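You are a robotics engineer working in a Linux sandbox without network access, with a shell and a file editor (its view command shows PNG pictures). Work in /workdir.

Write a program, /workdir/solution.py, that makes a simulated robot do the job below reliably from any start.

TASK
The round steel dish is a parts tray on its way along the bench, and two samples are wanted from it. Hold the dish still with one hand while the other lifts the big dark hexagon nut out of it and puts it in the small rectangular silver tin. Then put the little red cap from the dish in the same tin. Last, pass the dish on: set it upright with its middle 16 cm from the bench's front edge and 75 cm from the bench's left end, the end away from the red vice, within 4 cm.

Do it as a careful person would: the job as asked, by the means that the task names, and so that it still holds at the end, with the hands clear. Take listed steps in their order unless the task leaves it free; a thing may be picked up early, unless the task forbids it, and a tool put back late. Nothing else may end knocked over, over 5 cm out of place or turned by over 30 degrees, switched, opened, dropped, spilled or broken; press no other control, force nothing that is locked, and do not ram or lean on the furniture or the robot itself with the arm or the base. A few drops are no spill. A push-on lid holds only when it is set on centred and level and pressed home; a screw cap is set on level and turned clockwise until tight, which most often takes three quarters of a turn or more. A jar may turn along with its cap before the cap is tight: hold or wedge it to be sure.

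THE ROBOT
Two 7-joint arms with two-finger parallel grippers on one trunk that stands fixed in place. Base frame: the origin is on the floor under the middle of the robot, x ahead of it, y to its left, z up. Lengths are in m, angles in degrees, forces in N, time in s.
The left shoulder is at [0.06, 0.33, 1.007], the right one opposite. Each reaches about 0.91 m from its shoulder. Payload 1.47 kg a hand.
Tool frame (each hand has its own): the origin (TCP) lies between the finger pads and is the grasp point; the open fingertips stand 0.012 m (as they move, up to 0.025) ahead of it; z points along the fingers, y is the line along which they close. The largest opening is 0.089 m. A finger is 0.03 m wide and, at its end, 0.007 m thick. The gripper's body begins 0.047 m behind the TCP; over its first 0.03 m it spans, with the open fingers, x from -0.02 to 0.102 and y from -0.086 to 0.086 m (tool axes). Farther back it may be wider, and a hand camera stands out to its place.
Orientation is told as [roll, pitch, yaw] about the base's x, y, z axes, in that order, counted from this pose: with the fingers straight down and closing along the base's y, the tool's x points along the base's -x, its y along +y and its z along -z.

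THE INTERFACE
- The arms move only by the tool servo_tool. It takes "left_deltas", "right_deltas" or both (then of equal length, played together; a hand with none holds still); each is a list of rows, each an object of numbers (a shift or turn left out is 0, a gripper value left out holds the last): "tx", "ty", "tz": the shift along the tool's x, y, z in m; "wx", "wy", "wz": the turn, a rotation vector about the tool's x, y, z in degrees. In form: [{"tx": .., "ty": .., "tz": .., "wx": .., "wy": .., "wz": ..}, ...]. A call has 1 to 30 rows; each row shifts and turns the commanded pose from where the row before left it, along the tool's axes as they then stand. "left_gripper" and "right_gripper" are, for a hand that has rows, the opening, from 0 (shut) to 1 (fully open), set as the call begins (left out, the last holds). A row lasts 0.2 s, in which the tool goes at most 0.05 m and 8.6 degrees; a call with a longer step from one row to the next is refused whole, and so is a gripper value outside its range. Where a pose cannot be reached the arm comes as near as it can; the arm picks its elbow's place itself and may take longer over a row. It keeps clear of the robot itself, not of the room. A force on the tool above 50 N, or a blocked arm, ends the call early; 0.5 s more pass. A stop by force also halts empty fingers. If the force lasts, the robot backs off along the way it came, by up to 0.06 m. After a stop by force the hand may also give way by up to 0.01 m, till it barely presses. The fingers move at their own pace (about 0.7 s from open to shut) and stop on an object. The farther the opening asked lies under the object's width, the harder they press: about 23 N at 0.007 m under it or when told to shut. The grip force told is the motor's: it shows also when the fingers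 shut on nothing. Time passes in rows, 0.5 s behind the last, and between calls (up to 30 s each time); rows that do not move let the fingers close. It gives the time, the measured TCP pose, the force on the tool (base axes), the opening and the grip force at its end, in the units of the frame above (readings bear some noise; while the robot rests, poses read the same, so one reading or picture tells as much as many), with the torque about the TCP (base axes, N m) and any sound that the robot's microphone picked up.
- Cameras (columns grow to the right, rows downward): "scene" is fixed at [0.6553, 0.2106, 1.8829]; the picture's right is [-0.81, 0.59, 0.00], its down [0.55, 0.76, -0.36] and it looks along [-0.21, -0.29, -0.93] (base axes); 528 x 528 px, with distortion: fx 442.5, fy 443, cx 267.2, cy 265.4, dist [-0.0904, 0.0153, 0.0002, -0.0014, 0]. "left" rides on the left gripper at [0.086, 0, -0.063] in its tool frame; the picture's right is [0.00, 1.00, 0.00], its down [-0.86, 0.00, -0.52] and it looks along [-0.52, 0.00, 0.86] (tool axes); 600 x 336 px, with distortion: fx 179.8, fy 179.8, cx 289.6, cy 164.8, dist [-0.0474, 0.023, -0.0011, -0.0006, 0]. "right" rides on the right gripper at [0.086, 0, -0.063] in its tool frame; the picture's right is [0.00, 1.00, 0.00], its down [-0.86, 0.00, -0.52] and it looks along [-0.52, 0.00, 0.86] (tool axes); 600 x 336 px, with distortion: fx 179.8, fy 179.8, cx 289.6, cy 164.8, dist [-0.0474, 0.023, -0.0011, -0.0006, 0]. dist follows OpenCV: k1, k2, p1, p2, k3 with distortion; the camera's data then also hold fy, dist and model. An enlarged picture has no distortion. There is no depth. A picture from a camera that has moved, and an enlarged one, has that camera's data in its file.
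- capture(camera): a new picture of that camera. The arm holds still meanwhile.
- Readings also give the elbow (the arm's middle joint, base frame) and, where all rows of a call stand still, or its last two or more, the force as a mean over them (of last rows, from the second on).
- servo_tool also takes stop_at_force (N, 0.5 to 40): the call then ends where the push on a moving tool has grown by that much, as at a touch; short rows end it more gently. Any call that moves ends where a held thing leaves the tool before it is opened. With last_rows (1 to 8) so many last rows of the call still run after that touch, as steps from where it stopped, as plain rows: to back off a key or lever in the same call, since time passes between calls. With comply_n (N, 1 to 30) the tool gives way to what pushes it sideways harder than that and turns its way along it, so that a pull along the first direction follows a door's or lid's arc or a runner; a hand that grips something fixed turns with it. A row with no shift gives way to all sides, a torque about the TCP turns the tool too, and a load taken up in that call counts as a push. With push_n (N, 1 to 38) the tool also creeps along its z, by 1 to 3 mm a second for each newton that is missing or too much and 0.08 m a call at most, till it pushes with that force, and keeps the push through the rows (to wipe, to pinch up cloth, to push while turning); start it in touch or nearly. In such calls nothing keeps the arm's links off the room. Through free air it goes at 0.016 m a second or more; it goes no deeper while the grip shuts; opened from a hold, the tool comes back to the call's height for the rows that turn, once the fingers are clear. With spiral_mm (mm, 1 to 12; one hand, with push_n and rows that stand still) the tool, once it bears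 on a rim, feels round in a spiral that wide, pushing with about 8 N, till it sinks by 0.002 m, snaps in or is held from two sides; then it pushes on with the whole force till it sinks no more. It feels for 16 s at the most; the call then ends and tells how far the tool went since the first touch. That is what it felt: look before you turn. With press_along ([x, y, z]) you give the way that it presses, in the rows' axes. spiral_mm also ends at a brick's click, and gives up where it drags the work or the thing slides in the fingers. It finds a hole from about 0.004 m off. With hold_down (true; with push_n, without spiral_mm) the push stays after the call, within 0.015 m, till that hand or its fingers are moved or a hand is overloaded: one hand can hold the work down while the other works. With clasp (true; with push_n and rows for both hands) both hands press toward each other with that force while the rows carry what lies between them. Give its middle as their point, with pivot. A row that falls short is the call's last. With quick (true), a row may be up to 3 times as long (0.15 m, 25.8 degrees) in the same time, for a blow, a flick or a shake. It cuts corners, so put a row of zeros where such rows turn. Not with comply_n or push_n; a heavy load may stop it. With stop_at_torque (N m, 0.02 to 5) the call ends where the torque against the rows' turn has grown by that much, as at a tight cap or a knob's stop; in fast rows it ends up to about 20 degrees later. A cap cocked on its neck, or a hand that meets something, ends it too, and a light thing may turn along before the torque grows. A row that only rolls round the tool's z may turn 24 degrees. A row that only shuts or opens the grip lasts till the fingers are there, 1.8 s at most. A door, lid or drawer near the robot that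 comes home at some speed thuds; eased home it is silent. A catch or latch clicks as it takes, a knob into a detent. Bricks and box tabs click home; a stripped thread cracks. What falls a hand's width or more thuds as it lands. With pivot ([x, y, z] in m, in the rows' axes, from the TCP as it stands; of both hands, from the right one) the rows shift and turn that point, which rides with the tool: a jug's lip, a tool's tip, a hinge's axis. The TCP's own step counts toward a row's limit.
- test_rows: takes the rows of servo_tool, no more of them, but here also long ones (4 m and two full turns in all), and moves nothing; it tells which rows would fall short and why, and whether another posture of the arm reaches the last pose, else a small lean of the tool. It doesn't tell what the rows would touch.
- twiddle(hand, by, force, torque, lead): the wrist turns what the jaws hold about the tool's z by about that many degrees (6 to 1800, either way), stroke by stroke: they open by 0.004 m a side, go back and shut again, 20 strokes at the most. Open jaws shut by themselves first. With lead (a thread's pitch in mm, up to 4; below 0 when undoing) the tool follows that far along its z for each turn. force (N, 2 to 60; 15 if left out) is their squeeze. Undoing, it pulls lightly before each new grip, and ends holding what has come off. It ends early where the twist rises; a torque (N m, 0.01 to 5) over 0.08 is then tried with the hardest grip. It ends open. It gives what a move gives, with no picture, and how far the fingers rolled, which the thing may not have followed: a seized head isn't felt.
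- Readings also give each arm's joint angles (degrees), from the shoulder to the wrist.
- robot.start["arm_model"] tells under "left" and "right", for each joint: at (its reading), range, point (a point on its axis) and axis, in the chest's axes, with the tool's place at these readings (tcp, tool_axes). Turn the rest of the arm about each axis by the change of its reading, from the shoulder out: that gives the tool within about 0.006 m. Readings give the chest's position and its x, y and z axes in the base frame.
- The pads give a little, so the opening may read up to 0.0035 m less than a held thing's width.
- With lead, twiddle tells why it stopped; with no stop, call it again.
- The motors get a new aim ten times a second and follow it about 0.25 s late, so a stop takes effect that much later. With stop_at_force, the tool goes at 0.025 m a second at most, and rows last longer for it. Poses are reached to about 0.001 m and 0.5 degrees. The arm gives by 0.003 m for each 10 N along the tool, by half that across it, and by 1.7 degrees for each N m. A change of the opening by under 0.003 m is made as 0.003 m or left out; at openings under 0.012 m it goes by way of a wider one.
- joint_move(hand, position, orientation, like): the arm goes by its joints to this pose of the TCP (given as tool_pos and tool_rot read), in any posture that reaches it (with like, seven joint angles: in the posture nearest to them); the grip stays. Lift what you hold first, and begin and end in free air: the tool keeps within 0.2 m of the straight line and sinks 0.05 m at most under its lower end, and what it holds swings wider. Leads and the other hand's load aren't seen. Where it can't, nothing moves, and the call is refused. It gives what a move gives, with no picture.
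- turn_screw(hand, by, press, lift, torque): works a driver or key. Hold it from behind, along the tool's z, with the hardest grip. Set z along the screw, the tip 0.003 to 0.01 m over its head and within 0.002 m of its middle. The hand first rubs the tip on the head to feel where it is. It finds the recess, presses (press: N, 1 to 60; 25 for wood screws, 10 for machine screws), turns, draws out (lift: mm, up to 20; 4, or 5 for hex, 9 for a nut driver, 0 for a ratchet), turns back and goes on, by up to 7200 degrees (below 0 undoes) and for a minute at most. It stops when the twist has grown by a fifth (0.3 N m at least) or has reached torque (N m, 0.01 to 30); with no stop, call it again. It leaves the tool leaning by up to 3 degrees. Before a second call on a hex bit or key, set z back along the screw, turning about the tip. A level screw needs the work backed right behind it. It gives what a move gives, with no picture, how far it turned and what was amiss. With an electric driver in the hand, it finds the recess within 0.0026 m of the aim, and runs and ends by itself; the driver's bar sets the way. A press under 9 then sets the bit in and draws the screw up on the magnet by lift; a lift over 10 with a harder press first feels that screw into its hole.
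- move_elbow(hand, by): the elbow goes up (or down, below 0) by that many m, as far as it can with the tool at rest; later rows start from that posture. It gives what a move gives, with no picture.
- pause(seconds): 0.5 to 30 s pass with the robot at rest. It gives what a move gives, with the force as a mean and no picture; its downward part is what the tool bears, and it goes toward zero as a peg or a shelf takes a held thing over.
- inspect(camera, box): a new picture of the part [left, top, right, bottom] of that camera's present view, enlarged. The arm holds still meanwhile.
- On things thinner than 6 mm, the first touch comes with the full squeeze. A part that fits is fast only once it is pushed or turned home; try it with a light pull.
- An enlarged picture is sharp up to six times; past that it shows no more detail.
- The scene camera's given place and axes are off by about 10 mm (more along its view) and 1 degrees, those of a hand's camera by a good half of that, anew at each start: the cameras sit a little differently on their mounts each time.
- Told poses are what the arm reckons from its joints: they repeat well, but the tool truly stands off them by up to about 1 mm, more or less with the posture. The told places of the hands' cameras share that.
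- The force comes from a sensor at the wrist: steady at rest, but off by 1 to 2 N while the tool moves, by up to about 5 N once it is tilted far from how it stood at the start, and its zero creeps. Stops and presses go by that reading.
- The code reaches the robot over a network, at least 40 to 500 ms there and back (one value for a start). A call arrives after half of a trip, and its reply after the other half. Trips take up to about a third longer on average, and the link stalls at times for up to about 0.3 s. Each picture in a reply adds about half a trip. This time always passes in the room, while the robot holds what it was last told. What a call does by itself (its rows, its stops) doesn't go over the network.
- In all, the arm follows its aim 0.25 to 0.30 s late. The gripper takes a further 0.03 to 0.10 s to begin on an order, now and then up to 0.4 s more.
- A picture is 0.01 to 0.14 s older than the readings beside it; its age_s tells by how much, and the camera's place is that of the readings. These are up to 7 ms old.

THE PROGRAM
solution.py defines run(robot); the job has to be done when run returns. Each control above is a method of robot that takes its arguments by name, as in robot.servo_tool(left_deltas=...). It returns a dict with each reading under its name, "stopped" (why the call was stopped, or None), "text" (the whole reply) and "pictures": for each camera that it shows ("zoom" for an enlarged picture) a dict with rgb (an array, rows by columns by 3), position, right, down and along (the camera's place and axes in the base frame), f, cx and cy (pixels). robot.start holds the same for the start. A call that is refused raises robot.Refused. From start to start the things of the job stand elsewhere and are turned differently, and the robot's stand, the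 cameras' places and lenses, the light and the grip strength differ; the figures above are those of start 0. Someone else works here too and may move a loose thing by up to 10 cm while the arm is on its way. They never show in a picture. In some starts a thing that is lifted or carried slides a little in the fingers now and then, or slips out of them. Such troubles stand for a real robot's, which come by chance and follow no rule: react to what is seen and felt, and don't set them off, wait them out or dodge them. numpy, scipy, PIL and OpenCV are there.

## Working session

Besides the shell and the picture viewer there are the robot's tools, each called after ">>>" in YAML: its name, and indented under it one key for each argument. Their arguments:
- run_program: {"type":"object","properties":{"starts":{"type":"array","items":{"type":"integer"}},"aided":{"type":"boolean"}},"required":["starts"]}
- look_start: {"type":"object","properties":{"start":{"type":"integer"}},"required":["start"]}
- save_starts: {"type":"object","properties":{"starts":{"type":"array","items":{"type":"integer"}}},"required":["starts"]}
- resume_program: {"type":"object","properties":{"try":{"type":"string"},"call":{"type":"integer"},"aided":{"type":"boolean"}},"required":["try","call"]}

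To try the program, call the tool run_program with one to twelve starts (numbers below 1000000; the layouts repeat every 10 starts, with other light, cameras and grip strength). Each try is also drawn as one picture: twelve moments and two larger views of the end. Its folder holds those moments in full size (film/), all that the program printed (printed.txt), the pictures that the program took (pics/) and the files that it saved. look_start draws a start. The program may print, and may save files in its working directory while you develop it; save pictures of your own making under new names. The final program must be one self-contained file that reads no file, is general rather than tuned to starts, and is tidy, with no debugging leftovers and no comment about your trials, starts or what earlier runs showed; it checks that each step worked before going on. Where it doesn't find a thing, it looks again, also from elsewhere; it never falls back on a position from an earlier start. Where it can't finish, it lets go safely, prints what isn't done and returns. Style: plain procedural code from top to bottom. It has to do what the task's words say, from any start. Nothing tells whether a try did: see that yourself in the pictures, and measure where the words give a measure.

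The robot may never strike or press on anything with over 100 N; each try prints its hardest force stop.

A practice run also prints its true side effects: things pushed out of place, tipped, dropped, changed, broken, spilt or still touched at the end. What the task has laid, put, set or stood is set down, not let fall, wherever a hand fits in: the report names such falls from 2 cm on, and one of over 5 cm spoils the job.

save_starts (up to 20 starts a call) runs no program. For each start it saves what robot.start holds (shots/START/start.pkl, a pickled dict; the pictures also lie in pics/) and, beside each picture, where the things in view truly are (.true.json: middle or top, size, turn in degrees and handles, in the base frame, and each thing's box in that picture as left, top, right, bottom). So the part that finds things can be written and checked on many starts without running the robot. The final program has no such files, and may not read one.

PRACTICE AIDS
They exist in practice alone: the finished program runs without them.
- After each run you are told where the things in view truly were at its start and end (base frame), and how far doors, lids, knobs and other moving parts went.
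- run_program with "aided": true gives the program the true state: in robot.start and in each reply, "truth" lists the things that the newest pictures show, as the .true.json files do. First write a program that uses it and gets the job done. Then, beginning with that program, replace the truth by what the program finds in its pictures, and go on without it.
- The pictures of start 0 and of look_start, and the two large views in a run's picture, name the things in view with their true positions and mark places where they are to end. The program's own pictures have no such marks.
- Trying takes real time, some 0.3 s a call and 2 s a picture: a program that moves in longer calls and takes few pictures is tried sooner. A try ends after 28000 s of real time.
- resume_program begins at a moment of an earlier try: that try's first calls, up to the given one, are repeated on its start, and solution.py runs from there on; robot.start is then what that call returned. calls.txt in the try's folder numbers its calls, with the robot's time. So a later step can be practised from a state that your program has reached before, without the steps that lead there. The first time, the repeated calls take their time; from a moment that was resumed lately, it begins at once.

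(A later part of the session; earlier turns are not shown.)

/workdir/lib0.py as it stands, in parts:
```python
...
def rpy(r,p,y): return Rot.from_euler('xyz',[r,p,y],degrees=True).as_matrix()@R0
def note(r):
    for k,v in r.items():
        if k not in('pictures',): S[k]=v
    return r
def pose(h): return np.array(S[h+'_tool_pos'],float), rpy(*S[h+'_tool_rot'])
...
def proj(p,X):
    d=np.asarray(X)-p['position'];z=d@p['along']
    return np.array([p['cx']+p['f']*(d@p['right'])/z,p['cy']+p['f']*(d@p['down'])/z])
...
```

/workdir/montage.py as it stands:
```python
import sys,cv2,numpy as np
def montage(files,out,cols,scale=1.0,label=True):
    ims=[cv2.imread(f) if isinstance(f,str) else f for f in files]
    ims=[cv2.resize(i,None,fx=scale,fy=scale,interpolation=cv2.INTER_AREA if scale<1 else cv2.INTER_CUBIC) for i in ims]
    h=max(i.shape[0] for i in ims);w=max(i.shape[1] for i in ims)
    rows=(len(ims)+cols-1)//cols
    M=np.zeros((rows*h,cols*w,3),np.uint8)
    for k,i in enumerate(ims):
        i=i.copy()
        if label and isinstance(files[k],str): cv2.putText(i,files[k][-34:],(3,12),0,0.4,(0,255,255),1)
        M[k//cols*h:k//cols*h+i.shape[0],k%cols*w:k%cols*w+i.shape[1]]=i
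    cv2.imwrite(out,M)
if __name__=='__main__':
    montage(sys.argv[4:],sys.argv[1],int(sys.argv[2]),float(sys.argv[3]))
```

```bash
cd /workdir; cut -c1-330 runs/003_start1/printed.txt; cat > m1.py <<'E'
from lib0 import *
from montage import montage
P=pickle.load(open('runs/003_start1/pics.pkl','rb'))
ims=[]
for i,p in enumerate(P):
    o=np.array(p['S']['left_tool_pos']);R=rpy(*p['S']['left_tool_rot'])
    ax=R[:,0] if i==3 else R[:,1]
    a=np.arange(-0.11,0.11,0.0005);b=np.arange(-0.3,0.04,0.0005)
    X=o+a[None,:,None]*ax+b[:,None,None]*R[:,2]
    u=proj(p,X).astype(np.float32)
    im=cv2.remap(p['rgb'][...,::-1],u[0],u[1],1)
    im=(255*(im/255.)**0.6).astype(np.uint8)
    for k in range(-10,11,2):
        x=int((k*0.01+0.11)/0.0005);im[::3,x]=(0,255,0);cv2.putText(im,str(k),(x,12),0,0.4,(0,255,255))
    for k in range(-28,4,2):
        y=int((k*0.01+0.3)/0.0005);im[y,::3]=(0,255,0);cv2.putText(im,str(k),(0,y),0,0.4,(0,255,255))
    ims.append(im)
montage(ims[:4],'my/a.png',4)
E
python3 m1.py
```

```text
move left [0.52 0.   1.14] err [ 0.4 -0.4  0.8] 0.14 F [-0.1, 0.1, 0.0] T [-0.01, -0.02, 0.0] w 0.0889 0.0 None [] t 2.5
move left [0.52 0.   1.14] err [-0.5  0.2 -0.1] 0.14 F [0.1, 0.0, -0.2] T [0.0, 0.02, 0.01] w 0.0451 0.1 None [] t 3.6
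move left [0.52 0.   1.14] err [ 0.1 -0.5 -0.1] 0.14 F [0.3, 0.1, -0.6] T [-0.02, 0.04, 0.0] w 0.0 20.5 None [] t 5.5
move left [0.52 0.   1.14] err [ 0.4 -0.2 -0.5] 0.17 F [0.0, -0.1, -0.2] T [0.0, -0.01, 0.01] w 0.0 20.2 None [] t 8.8
move left [0.52 0.   1.14] err [ 0.9  0.5 -0.1] 0.36 F [0.2, -0.3, -0.2] T [0.05, 0.02, 0.0] w 0.0248 0.0 None [] t 12.3
{'stopped': None, 'text': 'every row is in reach', 'every row is in reach': '', 'truth': [{'name': 'steel parts dish', 'centre': [0.68, -0.1, 0.951], 'size': [0.15, 0.146, 0.042], 'yaw': -90.0, 'tilt': 0, 'foot_top_z': [0.93, 0.972]}, {'name': 'head nut', 'centre': [0.688, -0.112, 0.954], 'size': [0.035, 0.03, 0.02], 'yaw': -90.
{'stopped': None, 'text': 'every row is in reach', 'every row is in reach': '', 'truth': [{'name': 'steel parts dish', 'centre': [0.68, -0.1, 0.951], 'size': [0.15, 0.146, 0.042], 'yaw': -90.0, 'tilt': 0, 'foot_top_z': [0.93, 0.972]}, {'name': 'head nut', 'centre': [0.688, -0.112, 0.954], 'size': [0.035, 0.03, 0.02], 'yaw': -90.
{'stopped': None, 'text': 'right hand would fall short: row 2 (row 2: the arm would meet the other arm; short by 0.052 m and 0.0 degrees; no clear posture reaches the last pose from here; it does with the tool turned by [15.0, 0.0, 0.0] degrees about the base axes)', 'right hand would fall short': 'row 2 (row 2: the arm would me
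```

View /workdir/my/a.png

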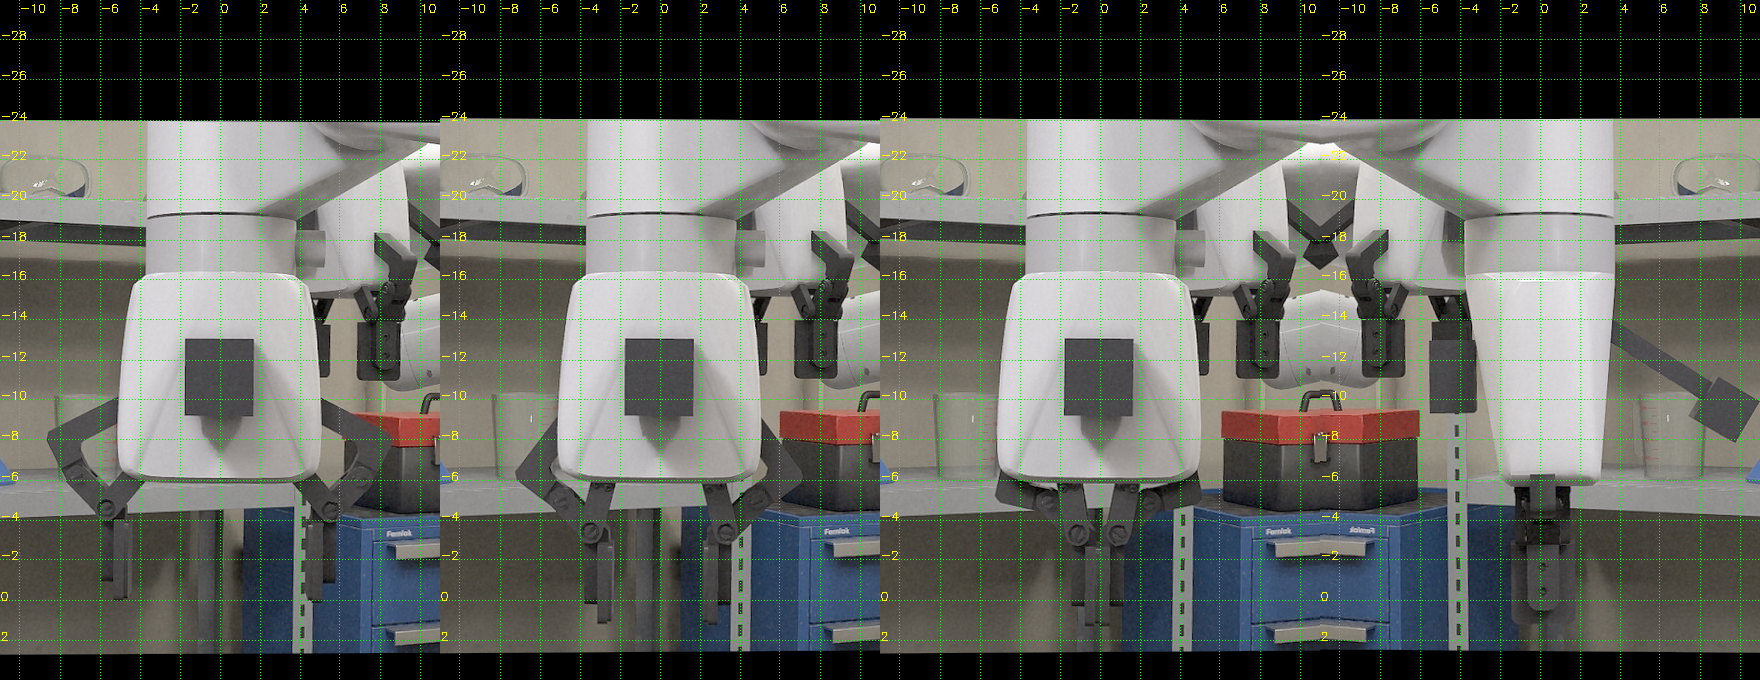

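>>> save_starts:
  starts: [20,21,22,23,24,25,26,27,28,29,30,31,32,33,34,35,36,37,38,39]

```text
shots/20: start.pkl, pics/000_scene.true.json, pics/000_right.true.json, pics/000_left.true.json
shots/21: start.pkl, pics/000_scene.true.json, pics/000_right.true.json, pics/000_left.true.json
shots/22: start.pkl, pics/000_scene.true.json, pics/000_right.true.json, pics/000_left.true.json
shots/23: start.pkl, pics/000_scene.true.json, pics/000_right.true.json, pics/000_left.true.json
shots/24: start.pkl, pics/000_scene.true.json, pics/000_right.true.json, pics/000_left.true.json
shots/25: start.pkl, pics/000_scene.true.json, pics/000_right.true.json, pics/000_left.true.json
shots/26: start.pkl, pics/000_scene.true.json, pics/000_right.true.json, pics/000_left.true.json
shots/27: start.pkl, pics/000_scene.true.json, pics/000_right.true.json, pics/000_left.true.json
shots/28: start.pkl, pics/000_scene.true.json, pics/000_right.true.json, pics/000_left.true.json
shots/29: start.pkl, pics/000_scene.true.json, pics/000_right.true.json, pics/000_left.true.json
shots/30: start.pkl, pics/000_scene.true.json, pics/000_right.true.json, pics/000_left.true.json
shots/31: start.pkl, pics/000_scene.true.json, pics/000_right.true.json, pics/000_left.true.json
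shots/32: start.pkl, pics/000_scene.true.json, pics/000_right.true.json, pics/000_left.true.json
shots/33: start.pkl, pics/000_scene.true.json, pics/000_right.true.json, pics/000_left.true.json
shots/34: start.pkl, pics/000_scene.true.json, pics/000_right.true.json, pics/000_left.true.json
shots/35: start.pkl, pics/000_scene.true.json, pics/000_right.true.json, pics/000_left.true.json
shots/36: start.pkl, pics/000_scene.true.json, pics/000_right.true.json, pics/000_left.true.json
shots/37: start.pkl, pics/000_scene.true.json, pics/000_right.true.json, pics/000_left.true.json
shots/38: start.pkl, pics/000_scene.true.json, pics/000_right.true.json, pics/000_left.true.json
shots/39: start.pkl, pics/000_scene.true.json, pics/000_right.true.json, pics/000_left.true.json
```

```bash
cd /workdir; python3 -c "
from lib0 import *
for s in range(40):
    d=pickle.load(open(f'shots/{s}/start.pkl','rb'));note(d)
    o=''
    for h in ['left','right']:
        p=d['pictures'][h];t,R=pose(h)
        o+=str(np.round(R.T@(p['position']-t),3))+str(np.round(R.T@p['along'],2))+' f %.0f '%p['f']
    print(s,o,p['rgb'].shape,p['dist'][:2],p['model'],d['pictures']['scene']['rgb'].shape,d['pictures']['scene']['f'],d['pictures']['scene']['model'],round(d['pictures']['scene']['position'][2],2),d['left_joint angles'][6],d['right_joint angles'][6],d['left_tool_rot'])
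"
cat > m2.py <<'E'
from lib0 import *
from montage import montage
P=pickle.load(open('runs/002_start1/pics.pkl','rb'))
ims=[]
for i,z in [(4,0.972),(4,0.944),(5,0.964)]:
    p=P[i]
    a=np.arange(-0.1,0.1,0.0004)
    X=np.stack(np.broadcast_arrays(0.68+a[:,None],-0.1+a[None,:],z),-1)
    u=proj(p,X).astype(np.float32)
    im=cv2.remap(p['rgb'][...,::-1],u[0],u[1],2)
    im=(255*(im/255.)**0.6).astype(np.uint8)
    for k in range(-8,9,2):
        x=int((k*0.01+0.1)/0.0004);im[::4,x]=(0,255,0);im[x,::4]=(0,255,0);cv2.putText(im,str(k),(x,12),0,0.4,(0,255,255))
    ims.append(im)
montage(ims,'my/a.png',3)
E
python3 m2.py
```

```text
0 [ 0.086 -0.    -0.062][-0.52  0.    0.86] f 180 [ 0.086  0.    -0.062][-0.52 -0.    0.86] f 180  (336, 600, 3) [-0.0474  0.023 ] radial (528, 528, 3) 442.5 radial 1.88 -136.6 -139.3 [0.0, 0.0, 0.0]
1 [ 0.087 -0.    -0.062][-0.52 -0.    0.86] f 180 [ 0.086  0.    -0.062][-0.52 -0.    0.86] f 180  (336, 600, 3) [-0.0474  0.023 ] radial (528, 528, 3) 587.0 radial 1.26 -134.6 -138.5 [-0.1, 0.0, 0.0]
2 [ 0.086 -0.    -0.063][-0.52  0.    0.86] f 180 [ 0.086  0.    -0.063][-0.52  0.    0.86] f 180  (336, 600, 3) [-0.0474  0.023 ] radial (528, 528, 3) 450.0 radial 1.87 -143.1 -139.0 [0.0, 0.0, 0.0]
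3 [ 0.086  0.    -0.062][-0.52 -0.    0.86] f 180 [ 0.086 -0.001 -0.062][-0.52 -0.    0.86] f 180  (336, 600, 3) [-0.0474  0.023 ] radial (528, 528, 3) 503.2 radial 1.92 -142.8 -139.1 [0.0, 0.0, -0.1]
4 [ 0.086 -0.    -0.062][-0.52 -0.    0.86] f 180 [ 0.086  0.    -0.063][-0.52 -0.    0.86] f 180  (336, 600, 3) [-0.0474  0.023 ] radial (528, 528, 3) 412.6 radial 2.0 -143.2 -138.8 [0.1, 0.0, 0.0]
5 [ 0.087  0.    -0.062][-0.52 -0.    0.86] f 180 [ 0.085 -0.    -0.062][-0.52 -0.    0.86] f 180  (336, 600, 3) [-0.0474  0.023 ] radial (528, 528, 3) 466.2 radial 1.87 -138.5 -138.7 [0.0, 0.0, 0.0]
6 [ 0.085  0.001 -0.063][-0.52  0.    0.86] f 180 [ 0.087 -0.001 -0.062][-0.52  0.    0.86] f 180  (336, 600, 3) [-0.0474  0.023 ] radial (528, 528, 3) 465.9 radial 1.93 -141.7 -139.3 [0.0, 0.0, 0.0]
7 [ 0.086 -0.    -0.063][-0.52  0.    0.86] f 180 [ 0.086  0.    -0.062][-0.52  0.    0.86] f 180  (336, 600, 3) [-0.0474  0.023 ] radial (528, 528, 3) 593.5 radial 1.29 -137.2 -137.7 [0.0, 0.0, 0.0]
8 [ 0.087  0.    -0.063][-0.52 -0.    0.86] f 180 [ 0.086 -0.    -0.063][-0.52  0.    0.86] f 180  (336, 600, 3) [-0.0474  0.023 ] radial (528, 528, 3) 438.9 radial 1.97 -143.0 -138.0 [0.0, 0.0, -0.1]
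9 [ 0.086 -0.001 -0.062][-0.52  0.    0.86] f 180 [ 0.086  0.001 -0.062][-0.52  0.    0.86] f 180  (336, 600, 3) [-0.0474  0.023 ] radial (528, 528, 3) 472.1 radial 1.88 -144.6 -137.9 [0.0, 0.0, 0.0]
10 [ 0.086 -0.001 -0.062][-0.52 -0.    0.86] f 180 [ 0.086  0.001 -0.062][-0.52 -0.    0.86] f 180  (336, 600, 3) [-0.0474  0.023 ] radial (528, 528, 3) 557.2 radial 1.39 -141.1 -138.4 [0.0, 0.0, 0.0]
11 [ 0.086 -0.    -0.062][-0.52 -0.    0.86] f 180 [ 0.085  0.    -0.06 ][-0.52  0.    0.86] f 180  (336, 600, 3) [-0.0474  0.023 ] radial (528, 528, 3) 454.7 radial 1.99 -142.7 -140.1 [0.0, 0.1, 0.1]
12 [ 0.086  0.001 -0.062][-0.52  0.    0.86] f 180 [ 0.087 -0.001 -0.062][-0.52  0.    0.86] f 180  (336, 600, 3) [-0.0474  0.023 ] radial (528, 528, 3) 493.7 radial 1.87 -133.4 -134.9 [0.0, 0.0, 0.0]
13 [ 0.086 -0.    -0.063][-0.52 -0.    0.86] f 180 [ 0.086  0.    -0.062][-0.52 -0.    0.86] f 180  (336, 600, 3) [-0.0474  0.023 ] radial (528, 528, 3) 454.4 radial 1.94 -142.1 -140.3 [0.0, -0.1, 0.0]
14 [ 0.086  0.    -0.062][-0.52 -0.    0.86] f 180 [ 0.087 -0.    -0.062][-0.52 -0.    0.86] f 180  (336, 600, 3) [-0.0474  0.023 ] radial (528, 528, 3) 422.1 radial 2.01 -137.5 -139.6 [0.0, 0.1, 0.2]
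15 [ 0.086 -0.001 -0.062][-0.52 -0.    0.86] f 180 [ 0.086  0.001 -0.062][-0.52 -0.    0.86] f 180  (336, 600, 3) [-0.0474  0.023 ] radial (528, 528, 3) 472.1 radial 1.89 -134.3 -138.6 [0.0, 0.0, 0.0]
16 [ 0.086  0.001 -0.062][-0.52 -0.    0.86] f 180 [ 0.086 -0.001 -0.062][-0.52  0.    0.86] f 180  (336, 600, 3) [-0.0474  0.023 ] radial (528, 528, 3) 437.1 radial 1.89 -144.4 -138.1 [0.0, 0.0, 0.0]
17 [ 0.087  0.    -0.063][-0.52 -0.    0.86] f 180 [ 0.086 -0.    -0.063][-0.52 -0.    0.86] f 180  (336, 600, 3) [-0.0474  0.023 ] radial (528, 528, 3) 444.7 radial 1.93 -142.0 -137.3 [0.0, 0.0, 0.0]
18 [ 0.086 -0.    -0.062][-0.52  0.    0.86] f 180 [ 0.087 -0.    -0.063][-0.52 -0.    0.86] f 180  (336, 600, 3) [-0.0474  0.023 ] radial (528, 528, 3) 415.9 radial 1.98 -141.8 -138.6 [0.0, 0.0, -0.1]
19 [ 0.086  0.    -0.062][-0.52 -0.    0.86] f 180 [ 0.087 -0.    -0.062][-0.52  0.    0.86] f 180  (336, 600, 3) [-0.0474  0.023 ] radial (528, 528, 3) 598.0 radial 1.4 -143.3 -140.4 [0.0, 0.0, 0.0]
20 [ 0.087 -0.    -0.062][-0.52 -0.    0.86] f 180 [ 0.085  0.    -0.062][-0.52 -0.    0.85] f 180  (336, 600, 3) [-0.0474  0.023 ] radial (528, 528, 3) 582.6 radial 1.26 -138.5 -140.2 [0.0, 0.0, 0.1]
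21 [ 0.086 -0.001 -0.063][-0.52 -0.    0.86] f 180 [ 0.087  0.001 -0.063][-0.52  0.    0.86] f 180  (336, 600, 3) [-0.0474  0.023 ] radial (528, 528, 3) 421.9 radial 1.95 -137.0 -138.1 [0.0, 0.0, 0.0]
22 [ 0.086  0.    -0.063][-0.52 -0.    0.86] f 180 [ 0.086  0.    -0.063][-0.52 -0.    0.86] f 180  (336, 600, 3) [-0.0474  0.023 ] radial (528, 528, 3) 610.3 radial 1.38 -133.3 -139.1 [-0.1, 0.0, 0.1]
23 [ 0.086 -0.001 -0.062][-0.52  0.    0.86] f 180 [ 0.087  0.    -0.062][-0.52  0.    0.86] f 180  (336, 600, 3) [-0.0474  0.023 ] radial (528, 528, 3) 640.6 radial 1.26 -134.7 -141.0 [-0.1, 0.0, 0.0]
24 [ 0.087 -0.    -0.063][-0.52  0.    0.86] f 180 [ 0.086  0.    -0.062][-0.52  0.    0.86] f 180  (336, 600, 3) [-0.0474  0.023 ] radial (528, 528, 3) 418.9 radial 2.03 -144.5 -140.3 [-0.1, -0.1, 0.0]
25 [ 0.086  0.    -0.063][-0.52 -0.    0.86] f 180 [ 0.086 -0.    -0.062][-0.52 -0.    0.86] f 180  (336, 600, 3) [-0.0474  0.023 ] radial (528, 528, 3) 608.8 radial 1.36 -140.6 -137.9 [-0.2, 0.0, 0.2]
26 [ 0.087 -0.    -0.063][-0.52  0.    0.86] f 180 [ 0.086  0.    -0.063][-0.52  0.    0.86] f 180  (336, 600, 3) [-0.0474  0.023 ] radial (528, 528, 3) 445.4 radial 1.92 -141.3 -139.6 [0.0, 0.0, 0.0]
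27 [ 0.086  0.    -0.062][-0.52  0.    0.86] f 180 [ 0.085 -0.001 -0.063][-0.52  0.    0.86] f 180  (336, 600, 3) [-0.0474  0.023 ] radial (528, 528, 3) 473.7 radial 1.91 -141.5 -137.2 [0.0, 0.0, 0.0]
28 [ 0.086 -0.001 -0.063][-0.52 -0.    0.86] f 180 [ 0.086  0.001 -0.062][-0.52 -0.    0.86] f 180  (336, 600, 3) [-0.0474  0.023 ] radial (528, 528, 3) 418.9 radial 1.96 -134.3 -135.6 [0.0, 0.0, 0.0]
29 [ 0.087 -0.    -0.063][-0.52 -0.    0.86] f 180 [ 0.085  0.    -0.063][-0.52 -0.    0.86] f 180  (336, 600, 3) [-0.0474  0.023 ] radial (528, 528, 3) 474.0 radial 1.91 -141.7 -137.5 [0.0, 0.0, 0.0]
30 [ 0.086  0.    -0.063][-0.52  0.    0.86] f 180 [ 0.086 -0.    -0.063][-0.52  0.    0.86] f 180  (336, 600, 3) [-0.0474  0.023 ] radial (528, 528, 3) 453.7 radial 1.91 -138.3 -138.4 [0.0, 0.0, 0.0]
31 [ 0.086 -0.    -0.062][-0.52 -0.    0.86] f 180 [ 0.087  0.001 -0.062][-0.52 -0.    0.86] f 180  (336, 600, 3) [-0.0474  0.023 ] radial (528, 528, 3) 418.6 radial 1.93 -134.5 -136.8 [0.0, 0.0, 0.0]
32 [ 0.087 -0.    -0.062][-0.52 -0.    0.86] f 180 [ 0.086  0.    -0.062][-0.52  0.    0.86] f 180  (336, 600, 3) [-0.0474  0.023 ] radial (528, 528, 3) 560.2 radial 1.25 -132.8 -140.3 [-0.1, 0.0, 0.0]
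33 [ 0.086 -0.001 -0.062][-0.52 -0.    0.86] f 180 [ 0.091  0.001 -0.06 ][-0.52 -0.    0.86] f 180  (336, 600, 3) [-0.0474  0.023 ] radial (528, 528, 3) 502.0 radial 1.98 -135.1 -138.2 [0.0, 0.0, 0.0]
34 [ 0.087  0.    -0.062][-0.52  0.    0.86] f 180 [ 0.086 -0.001 -0.063][-0.52  0.    0.86] f 180  (336, 600, 3) [-0.0474  0.023 ] radial (528, 528, 3) 638.2 radial 1.27 -142.8 -141.1 [0.0, 0.0, 0.0]
35 [ 0.087  0.    -0.062][-0.52 -0.    0.86] f 180 [ 0.086 -0.    -0.062][-0.52  0.    0.86] f 180  (336, 600, 3) [-0.0474  0.023 ] radial (528, 528, 3) 548.8 radial 1.29 -135.9 -138.3 [0.0, 0.0, 0.0]
36 [ 0.087 -0.    -0.062][-0.52 -0.    0.86] f 180 [ 0.086  0.    -0.062][-0.52  0.    0.86] f 180  (336, 600, 3) [-0.0474  0.023 ] radial (528, 528, 3) 474.1 radial 1.94 -137.4 -138.7 [0.1, 0.0, 0.1]
37 [ 0.086 -0.    -0.063][-0.52  0.    0.86] f 180 [ 0.086  0.001 -0.063][-0.52  0.    0.86] f 180  (336, 600, 3) [-0.0474  0.023 ] radial (528, 528, 3) 435.9 radial 1.97 -138.3 -138.8 [0.0, -0.2, -0.1]
38 [ 0.086 -0.001 -0.062][-0.52  0.    0.86] f 180 [ 0.087  0.001 -0.062][-0.52  0.    0.86] f 180  (336, 600, 3) [-0.0474  0.023 ] radial (528, 528, 3) 445.2 radial 1.94 -138.1 -138.1 [-0.1, 0.0, -0.1]
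39 [ 0.087  0.    -0.063][-0.52  0.    0.86] f 180 [ 0.086 -0.    -0.062][-0.52 -0.    0.86] f 180  (336, 600, 3) [-0.0474  0.023 ] radial (528, 528, 3) 640.6 radial 1.32 -140.1 -140.3 [0.0, -0.1, -0.1]
```

View /workdir/my/a.png

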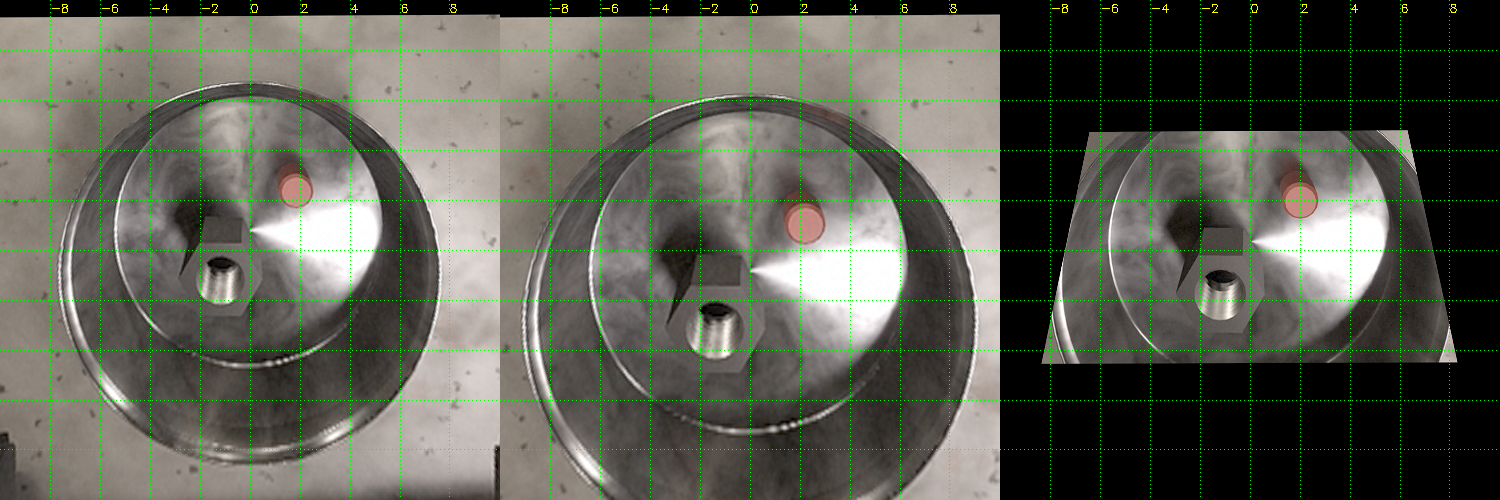

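```bash
cd /workdir; cat > plan0.py <<'E'
import numpy as np
from scipy.spatial.transform import Rotation as Rot
from scipy.spatial.distance import cdist
SH={'left':np.array([0.06,0.33,1.007]),'right':np.array([0.06,-0.33,1.007])}
def att(az,lean=0,tip=0):
    # camera side (tool x) points to azimuth az; lean>0 raises the camera
    return (Rot.from_euler('ZXY',[az+180,tip,lean],degrees=True)).as_matrix()@np.diag([-1.,1,-1])
def balls(w):
    B=[]
    for s in(-1,1):
        for x in(-0.008,0.008):
            for z in(0.017,0.005,-0.008):B.append([x,s*(w/2+0.005),z,0.008])
        B+=[[0,s*(w/2+0.012),-0.024,0.014],[0,s*(0.04+w*0.38),-0.04-w*0.3,0.015],[0,s*(0.026+w*0.44),-0.032-w*0.15,0.014]]
    for z,r in((-0.067,0.026),(-0.09,0.03),(-0.115,0.034),(-0.14,0.038)):
        for y in(-1,0,1):B.append([0,y*(0.056-r),z,r])
    for z in(-0.18,-0.22,-0.26):B.append([0,0,z,0.046])
    B+=[[-0.042,0,-0.1,0.026],[0.09,0,-0.076,0.022],[0.06,0,-0.105,0.012]]
    return np.array(B)
def world(p,R,w):
    B=balls(w);return p+B[:,:3]@R.T,B[:,3]
def gap(a,b):return (cdist(a[0],b[0])-a[1][:,None]-b[1]).min()
def reach(h,p,R):
    v=R.T@(SH[h]-p)+[0,0,0.247]
    return 0.6487-np.hypot(np.hypot(v[0],v[1])-0.076,v[2]),np.degrees(np.arctan2(v[1],v[0]))
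def pinch(D,b,mu,flip):
    R=att(b+90*flip,mu,-22*flip)
    u=np.array([np.cos(np.radians(b)),np.sin(np.radians(b)),0])
    c=D+u*0.0705+[0,0,0.033]
    return c-R[:,2]*0.012,R
if __name__=='__main__':
  print(att(0,20),pinch(np.zeros(3),90,0,1),pinch(np.zeros(3),90,0,-1))
  for D in([0.68,0,0.93],[0.68,-0.1,0.93],[0.58,-0.1,0.93],[0.58,0,0.93]):
    D=np.array(D);res=[]
    for az in range(0,360,60):
        az+=30
        for lean in range(-35,36,5):
            R=att(az,lean);p=D+[0.008,-0.012,0.027]-R[:,2]*0.018
            m,j=reach('right',p,R);m=min(m,reach('right',p+[0,0,0.035],R)[0])
            if m<0.012 or abs(j)<20:continue
            A=world(p,R,0.046);best=None
            for b in np.arange(0,360,360/28):
                for mu in range(-45,46,15):
                    for f in(-1,1):
                        q,Q=pinch(D,b,mu,f);m2,j2=reach('left',q,Q)
                        if m2<0.02 or abs(j2)<20:continue
                        B=world(q,Q,0.003);g=gap(A,B)-abs(mu)*0.0003
                        if best is None or g>best[0]:best=(g,gap(A,B),az,lean,b,mu,f,m,j,m2,j2,(A[0][:,2]-A[1])[-3:].min(),(B[0][:,2]-B[1])[-3:].min())
            res.append(best)
    print(D)
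    np.set_printoptions(suppress=True,linewidth=200,precision=3)
    for r in sorted(res,reverse=True):
        if r[0]>-0.01:print(np.array(r))
E
python3 plan0.py
```

```text
[[ 9.39692621e-01 -1.22464680e-16  3.42020143e-01]
 [-1.15079156e-16 -1.00000000e+00 -4.18853874e-17]
 [ 3.42020143e-01  0.00000000e+00 -9.39692621e-01]] (array([5.41790580e-18, 7.49952791e-02, 4.41262063e-02]), array([[-1.00000000e+00,  2.27094548e-16, -9.17521531e-17],
       [ 2.44929360e-16,  9.27183855e-01, -3.74606593e-01],
       [-6.16297582e-33, -3.74606593e-01, -9.27183855e-01]])) (array([4.86739289e-18, 7.49952791e-02, 4.41262063e-02]), array([[ 1.00000000e+00, -1.13547274e-16, -4.58760766e-17],
       [-1.22464680e-16, -9.27183855e-01, -3.74606593e-01],
       [ 3.08148791e-33,  3.74606593e-01, -9.27183855e-01]]))
[0.68 0.   0.93]
[   0.054    0.054  270.     -35.      90.       0.      -1.       0.044   69.74     0.053 -160.126    0.96     1.023]
[   0.053    0.053  270.     -30.      90.       0.      -1.       0.035   68.262    0.053 -160.126    0.971    1.023]
[   0.05     0.05   270.     -25.      90.       0.      -1.       0.025   66.961    0.053 -160.126    0.982    1.023]
[   0.042    0.042  270.     -20.     115.714    0.      -1.       0.015   65.839    0.116 -133.144    0.993    1.023]
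[   0.039    0.053   90.      35.      77.143   45.      -1.       0.044 -110.26     0.198 -168.11     1.004    0.983]
[   0.035    0.049   90.      30.      90.     -45.       1.       0.035 -111.738    0.216   33.329    1.012    0.94 ]
[   0.032    0.032   30.      35.      90.       0.      -1.       0.134 -175.964    0.053 -160.126    1.004    1.023]
[   0.031    0.031   90.      25.     154.286    0.      -1.       0.025 -113.039    0.155  -87.151    1.02     1.023]
[   0.03     0.03    30.      30.      90.       0.      -1.       0.113 -176.216    0.053 -160.126    1.012    1.023]
[   0.028    0.028   90.      20.     154.286    0.      -1.       0.015 -114.161    0.155  -87.151    1.028    1.023]
[   0.027    0.032   30.      25.      64.286   15.      -1.       0.091 -176.413    0.049  175.266    1.02     1.027]
[   0.023    0.027   30.      20.      64.286   15.      -1.       0.068 -176.566    0.049  175.266    1.028    1.027]
[   0.017    0.022   30.      15.      64.286   15.      -1.       0.045 -176.682    0.049  175.266    1.034    1.027]
[   0.011    0.016   30.      10.      64.286   15.      -1.       0.021 -176.767    0.049  175.266    1.04     1.027]
[ 0.68 -0.1   0.93]
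[   0.054    0.054  270.     -35.      90.       0.      -1.       0.06    76.575    0.023 -152.932    0.96     1.023]
[   0.053    0.053  270.     -30.      90.       0.      -1.       0.054   75.382    0.023 -152.932    0.971    1.023]
[   0.05     0.05   270.     -25.      90.       0.      -1.       0.047   74.307    0.023 -152.932    0.982    1.023]
[   0.042    0.042  270.     -20.     115.714    0.      -1.       0.04    73.355    0.08  -125.231    0.993    1.023]
[   0.039    0.053   90.      35.      77.143  -45.       1.       0.06  -103.425    0.158   23.556    1.004    0.94 ]
[   0.035    0.049   90.      30.      90.     -45.       1.       0.054 -104.618    0.17    45.228    1.012    0.94 ]
[  0.035   0.044 270.    -15.     90.    -30.      1.      0.032  72.531   0.133  35.197   1.003   0.97 ]
[   0.032    0.032   30.      35.      90.       0.      -1.       0.168 -166.105    0.023 -152.932    1.004    1.023]
[   0.031    0.031   90.      25.     154.286    0.      -1.       0.047 -105.693    0.103  -78.998    1.02     1.023]
[  0.031   0.044 270.    -10.     77.143 -45.      1.      0.025  71.839   0.158  23.556   1.012   0.94 ]
[   0.03     0.03    30.      30.      90.       0.      -1.       0.147 -166.955    0.023 -152.932    1.012    1.023]
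[   0.028    0.028   90.      20.     154.286    0.      -1.       0.04  -106.645    0.103  -78.998    1.028    1.023]
[   0.025    0.025   30.      25.      90.       0.      -1.       0.126 -167.623    0.023 -152.932    1.02     1.023]
[  0.024   0.037 270.     -5.     77.143 -45.      1.      0.017  71.28    0.158  23.556   1.021   0.94 ]
[   0.023    0.032   90.      15.     115.714  -30.       1.       0.032 -107.469    0.141   69.97     1.034    0.97 ]
[   0.021    0.021   90.      10.     141.429    0.      -1.       0.025 -108.161    0.105  -94.674    1.04     1.023]
[   0.02     0.02    30.      20.      90.       0.      -1.       0.103 -168.143    0.023 -152.932    1.028    1.023]
[   0.016    0.016   90.       5.     141.429    0.      -1.       0.017 -108.72     0.105  -94.674    1.036    1.023]
[   0.014    0.014   30.      15.      90.       0.      -1.       0.08  -168.541    0.023 -152.932    1.034    1.023]
[   0.008    0.022   30.      10.      38.571  -45.       1.       0.056 -168.833    0.062  -26.858    1.04     0.94 ]
[  0.008   0.022 330.      5.     77.143 -45.      1.      0.025 130.462   0.158  23.556   1.036   0.94 ]
[  0.006   0.006 150.     -5.    115.714   0.      1.      0.025 -49.538   0.08   54.769   1.021   1.023]
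[   0.003    0.017   30.       5.      38.571  -45.       1.       0.033 -169.031    0.062  -26.858    1.036    0.94 ]
[   0.003    0.003  150.     -10.     115.714    0.      -1.       0.04   -50.155    0.08  -125.231    1.012    1.023]
[  0.001   0.015 330.     10.     77.143 -45.      1.      0.04  129.845   0.158  23.556   1.04    0.94 ]
[ -0.004  -0.004 150.    -15.    128.571   0.      1.      0.056 -51.003   0.097  69.784   1.003   1.023]
[  -0.005   -0.005  330.      15.     115.714    0.      -1.       0.056  128.997    0.08  -125.231    1.034    1.023]
[ 0.58 -0.1   0.93]
[  0.056   0.056 330.    -30.    154.286   0.     -1.      0.013 125.803   0.175 -72.888   0.971   1.023]
[   0.054    0.054  270.     -35.      90.       0.      -1.       0.153   74.151    0.109 -148.646    0.96     1.023]
[   0.053    0.053  270.     -30.      90.       0.      -1.       0.146   72.765    0.109 -148.646    0.971    1.023]
[  0.051   0.051 330.    -25.    141.429   0.     -1.      0.025 126.64    0.181 -88.738   0.982   1.023]
[   0.05     0.05   270.     -25.      90.       0.      -1.       0.138   71.522    0.109 -148.646    0.982    1.023]
[  0.043   0.052 330.    -20.    154.286 -30.     -1.      0.038 127.254   0.197 -88.885   0.993   0.97 ]
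[   0.042    0.042  270.     -20.     115.714    0.      -1.       0.129   70.425    0.162 -120.09     0.993    1.023]
[   0.039    0.053   90.      35.      77.143  -45.       1.       0.153 -105.849    0.242   30.74     1.004    0.94 ]
[  0.036   0.05  330.    -15.    167.143 -45.     -1.      0.052 127.651   0.227 -84.633   1.003   0.94 ]
[   0.035    0.049   90.      30.      90.     -45.       1.       0.146 -107.235    0.25    52.443    1.012    0.94 ]
[  0.035   0.044 270.    -15.     90.    -30.      1.      0.121  69.479   0.215  41.147   1.003   0.97 ]
[  0.034   0.047 150.     30.    154.286 -45.     -1.      0.013 -54.197   0.193 -97.511   1.012   0.94 ]
[   0.032    0.032   30.      35.      77.143    0.      -1.       0.257 -170.195    0.075 -161.678    1.004    1.023]
[  0.032   0.045 330.    -10.    167.143  45.      1.      0.065 127.834   0.227  95.367   1.012   0.983]
[   0.031    0.045  150.      25.     141.429  -45.      -1.       0.025  -53.36     0.148 -108.358    1.02     0.94 ]
[   0.031    0.031   90.      25.     154.286    0.      -1.       0.138 -108.478    0.175  -72.888    1.02     1.023]
[  0.031   0.044 270.    -10.     77.143 -45.      1.      0.112  68.686   0.242  30.74    1.012   0.94 ]
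[   0.03     0.03    30.      30.      77.143    0.      -1.       0.235 -170.821    0.075 -161.678    1.012    1.023]
[   0.029    0.029   30.     -15.     180.       0.      -1.       0.026 -172.35     0.135  -42.95     1.003    1.023]
[   0.028    0.028   90.      20.     154.286    0.      -1.       0.129 -109.575    0.175  -72.888    1.028    1.023]
[   0.027    0.032   30.      25.      64.286   15.      -1.       0.212 -171.31     0.107 -173.658    1.02     1.027]
[   0.027    0.04   150.      20.     141.429  -45.      -1.       0.038  -52.746    0.148 -108.358    1.028    0.94 ]
[   0.025    0.025   30.      20.      77.143    0.      -1.       0.189 -171.692    0.075 -161.678    1.028    1.023]
[   0.025    0.025  150.      15.      90.       0.      -1.       0.052  -52.349    0.109 -148.646    1.034    1.023]
[  0.024   0.037 270.     -5.     77.143 -45.      1.      0.103  68.048   0.242  30.74    1.021   0.94 ]
[  0.023   0.037 330.     -5.    167.143 -45.     -1.      0.08  127.806   0.227 -84.633   1.021   0.94 ]
[   0.023    0.032   90.      15.     115.714  -30.       1.       0.121 -110.521    0.213   75.907    1.034    0.97 ]
[   0.023    0.036   30.     -10.     231.429   45.       1.       0.048 -172.436    0.187 -168.814    1.012    0.983]
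[   0.021    0.021   30.      15.      77.143    0.      -1.       0.165 -171.984    0.075 -161.678    1.034    1.023]
[  0.021   0.021 270.     35.    205.714   0.      1.      0.035  68.569   0.069 163.675   1.004   1.023]
[   0.021    0.021   90.     -35.     205.714    0.       1.       0.035 -111.431    0.069  163.675    0.96     1.023]
[   0.021    0.021   90.      10.     141.429    0.      -1.       0.112 -111.314    0.181  -88.738    1.04     1.023]
[  0.02    0.02  270.     30.    218.571   0.      1.      0.042  67.956   0.032 175.971   1.012   1.023]
[   0.02     0.02    90.     -30.     218.571    0.       1.       0.042 -112.044    0.032  175.971    0.971    1.023]
[   0.02     0.033  150.      10.     141.429  -45.      -1.       0.065  -52.166    0.148 -108.358    1.04     0.94 ]
[  0.019   0.019 270.     25.    218.571   0.      1.      0.05   67.5     0.032 175.971   1.02    1.023]
[   0.019    0.019   90.     -25.     218.571    0.       1.       0.05  -112.5      0.032  175.971    0.982    1.023]
[   0.017    0.03    30.      -5.     231.429   45.       1.       0.071 -172.464    0.187 -168.814    1.021    0.983]
[  0.016   0.03  270.      0.     77.143 -45.      1.      0.094  67.565   0.242  30.74    1.029   0.94 ]
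[   0.016    0.016   90.       5.     141.429    0.      -1.       0.103 -111.952    0.181  -88.738    1.036    1.023]
[   0.016    0.029  150.       5.     141.429  -45.      -1.       0.08   -52.194    0.148 -108.358    1.036    0.94 ]
[   0.015    0.015   30.      10.      77.143    0.      -1.       0.141 -172.199    0.075 -161.678    1.04     1.023]
[  0.015   0.028 330.      0.    154.286 -45.     -1.      0.094 127.565   0.193 -97.511   1.029   0.94 ]
[   0.014    0.019   90.     -20.     244.286   15.       1.       0.059 -112.8      0.025 -160.219    0.993    1.027]
[  0.013   0.013 270.     20.    218.571   0.      1.      0.059  67.2     0.032 175.971   1.028   1.023]
[  0.012   0.012 150.      0.    102.857   0.      1.      0.094 -52.435   0.139  45.198   1.029   1.023]
[   0.012    0.012   30.       5.      64.286    0.      -1.       0.118 -172.348    0.038 -174.059    1.036    1.023]
[   0.01     0.024   30.       0.     231.429   45.       1.       0.094 -172.435    0.187 -168.814    1.029    0.983]
[   0.009    0.009   90.       0.     141.429    0.      -1.       0.094 -112.435    0.181  -88.738    1.029    1.023]
[  0.009   0.022 270.      5.     77.143 -45.      1.      0.085  67.239   0.242  30.74    1.036   0.94 ]
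[   0.008    0.013   90.     -15.     244.286   15.       1.       0.067 -112.944    0.025 -160.219    1.003    1.027]
[  0.008   0.022 330.      5.     77.143 -45.      1.      0.108 127.111   0.242  30.74    1.036   0.94 ]
[   0.008    0.008   90.      -5.     128.571    0.       1.       0.085 -112.761    0.176   75.372    1.021    1.023]
[  0.007   0.007 270.     15.    218.571   0.      1.      0.067  67.056   0.032 175.971   1.034   1.023]
[  0.006   0.006 150.     -5.    115.714   0.      1.      0.108 -52.889   0.162  59.91    1.021   1.023]
[   0.003    0.003  150.     -10.     115.714    0.      -1.       0.123  -53.562    0.162 -120.09     1.012    1.023]
[   0.002    0.002   90.     -10.     115.714    0.      -1.       0.076 -112.931    0.162 -120.09     1.012    1.023]
[  0.002   0.015 270.     10.     77.143 -45.      1.      0.076  67.069   0.242  30.74    1.04    0.94 ]
[  0.001   0.015 330.     10.     77.143 -45.      1.      0.123 126.438   0.242  30.74    1.04    0.94 ]
[  0.001   0.006 330.     35.     38.571  15.     -1.      0.191 119.54    0.031 162.016   1.004   1.027]
[  0.001   0.006 150.    -35.     38.571  15.     -1.      0.191 -60.46    0.031 162.016   0.96    1.027]
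[ -0.004  -0.004 150.    -15.    128.571   0.      1.      0.137 -54.46    0.176  75.372   1.003   1.023]
[ -0.005  -0.    330.     30.     38.571  15.     -1.      0.178 121.42    0.031 162.016   1.012   1.027]
[ -0.005  -0.    150.    -30.     38.571  15.     -1.      0.178 -58.58    0.031 162.016   0.971   1.027]
[  -0.005   -0.005  330.      15.     115.714    0.      -1.       0.137  125.54     0.162 -120.09     1.034    1.023]
[0.58 0.   0.93]
[   0.054    0.054  270.     -35.      90.       0.      -1.       0.135   66.297    0.144 -156.684    0.96     1.023]
[   0.053    0.053  270.     -30.      90.       0.      -1.       0.124   64.628    0.144 -156.684    0.971    1.023]
[   0.05     0.05   270.     -25.      90.       0.      -1.       0.113   63.169    0.144 -156.684    0.982    1.023]
[   0.042    0.042  270.     -20.     115.714    0.      -1.       0.102   61.917    0.204 -128.911    0.993    1.023]
[   0.039    0.053   90.      35.      77.143   45.      -1.       0.135 -113.703    0.29  -162.473    1.004    0.983]
[  0.036   0.05  330.    -15.    167.143 -45.     -1.      0.019 119.166   0.265 -92.289   1.003   0.94 ]
[   0.035    0.049   90.      30.      90.     -45.       1.       0.124 -115.372    0.305   39.684    1.012    0.94 ]
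[  0.035   0.044 270.    -15.     90.    -30.      1.      0.09   60.872   0.263  30.444   1.003   0.97 ]
[   0.032    0.032   30.      35.      77.143    0.      -1.       0.216  178.629    0.108 -169.348    1.004    1.023]
[  0.032   0.045 330.    -10.    167.143  45.      1.      0.03  119.277   0.265  87.711   1.012   0.983]
[   0.031    0.031   90.      25.     154.286    0.      -1.       0.113 -116.831    0.234  -81.596    1.02     1.023]
[   0.031    0.044  270.     -10.      77.143   45.      -1.       0.078   60.029    0.29  -162.473    1.012    0.983]
[   0.03     0.03    30.      30.      77.143    0.      -1.       0.195  178.717    0.108 -169.348    1.012    1.023]
[   0.028    0.028   90.      20.     154.286    0.      -1.       0.102 -118.083    0.234  -81.596    1.028    1.023]
[  0.027   0.032  30.     25.     64.286  15.     -1.      0.172 178.785   0.141 178.482   1.02    1.027]
[   0.025    0.025   30.      20.      77.143    0.      -1.       0.149  178.838    0.108 -169.348    1.028    1.023]
[   0.025    0.025  150.      15.      90.       0.      -1.       0.019  -60.834    0.144 -156.684    1.034    1.023]
[   0.024    0.037  270.      -5.      77.143   45.      -1.       0.066   59.386    0.29  -162.473    1.021    0.983]
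[  0.023   0.037 330.     -5.    167.143  45.      1.      0.042 119.202   0.265  87.711   1.021   0.983]
[   0.023    0.032   90.      15.     115.714  -30.       1.       0.09  -119.128    0.275   66.337    1.034    0.97 ]
[   0.021    0.021   30.      15.      77.143    0.      -1.       0.125  178.879    0.108 -169.348    1.034    1.023]
[   0.021    0.021   90.      10.     141.429    0.      -1.       0.078 -119.971    0.234  -97.76     1.04     1.023]
[   0.02     0.033  150.      10.     141.429  -45.      -1.       0.03   -60.723    0.173 -114.281    1.04     0.94 ]
[   0.017    0.03    30.      -5.     231.429   45.       1.       0.03   178.944    0.262 -177.11     1.021    0.983]
[   0.016    0.03   270.       0.      77.143   45.      -1.       0.053   58.941    0.29  -162.473    1.029    0.983]
[   0.016    0.016   90.       5.     141.429    0.      -1.       0.066 -120.614    0.234  -97.76     1.036    1.023]
[   0.016    0.016   90.     -15.     244.286    0.       1.       0.017 -121.227    0.032 -166.369    1.003    1.023]
[   0.016    0.029  150.       5.     141.429  -45.      -1.       0.042  -60.798    0.173 -114.281    1.036    0.94 ]
[   0.015    0.015   30.      10.      77.143    0.      -1.       0.101  178.909    0.108 -169.348    1.04     1.023]
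[   0.015    0.028  330.       0.     154.286  -45.      -1.       0.053  118.941    0.223 -104.056    1.029    0.94 ]
[   0.012    0.012  150.       0.     102.857    0.      -1.       0.053  -61.059    0.177 -143.25     1.029    1.023]
[  0.012   0.012  30.      5.     64.286   0.     -1.      0.077 178.929   0.07  178.561   1.036   1.023]
[  0.011   0.016 330.     35.     25.714  15.     -1.      0.13  111.791   0.025 144.263   1.004   1.027]
[  0.011   0.016 150.    -35.     25.714  15.     -1.      0.13  -68.209   0.025 144.263   0.96    1.027]
[   0.01     0.024   30.       0.     231.429   45.       1.       0.053  178.941    0.262 -177.11     1.029    0.983]
[   0.009    0.009   90.       0.     141.429    0.      -1.       0.053 -121.059    0.234  -97.76     1.029    1.023]
[   0.009    0.009  270.      15.     231.429    0.       1.       0.017   58.773    0.069 -178.086    1.034    1.023]
[   0.009    0.022  270.       5.      77.143   45.      -1.       0.041   58.691    0.29  -162.473    1.036    0.983]
[   0.008    0.022   90.     -10.     282.857  -45.      -1.       0.029 -121.365    0.083   49.777    1.012    0.94 ]
[   0.008    0.022  330.       5.      77.143   45.      -1.       0.065  118.492    0.29  -162.473    1.036    0.983]
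[   0.008    0.008   90.      -5.     128.571    0.       1.       0.041 -121.309    0.224   66.325    1.021    1.023]
[  0.006   0.011 330.     30.     25.714  15.     -1.      0.12  113.39    0.025 144.263   1.012   1.027]
[  0.006   0.011 150.    -30.     25.714  15.     -1.      0.12  -66.61    0.025 144.263   0.971   1.027]
[   0.006    0.006  270.      10.     231.429    0.       1.       0.029   58.635    0.069 -178.086    1.04     1.023]
[  0.006   0.006 150.     -5.    115.714   0.      1.      0.065 -61.508   0.204  51.089   1.021   1.023]
[   0.003    0.003  150.     -10.     115.714    0.      -1.       0.076  -62.145    0.204 -128.911    1.012    1.023]
[   0.001    0.015  330.      10.      77.143   45.      -1.       0.076  117.855    0.29  -162.473    1.04     0.983]
[  0.001   0.005 330.     25.     25.714  15.     -1.      0.109 114.796   0.025 144.263   1.02    1.027]
[  0.001   0.005 150.    -25.     25.714  15.     -1.      0.109 -65.204   0.025 144.263   0.982   1.027]
[ -0.004  -0.004 150.    -15.    128.571   0.      1.      0.088 -62.973   0.224  66.325   1.003   1.023]
[  -0.005   -0.005  330.      15.     115.714    0.      -1.       0.088  117.027    0.204 -128.911    1.034    1.023]
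[ -0.005  -0.001 330.     20.     25.714  15.     -1.      0.099 116.008   0.025 144.263   1.028   1.027]
[ -0.005  -0.001 150.    -20.     25.714  15.     -1.      0.099 -63.992   0.025 144.263   0.993   1.027]
```

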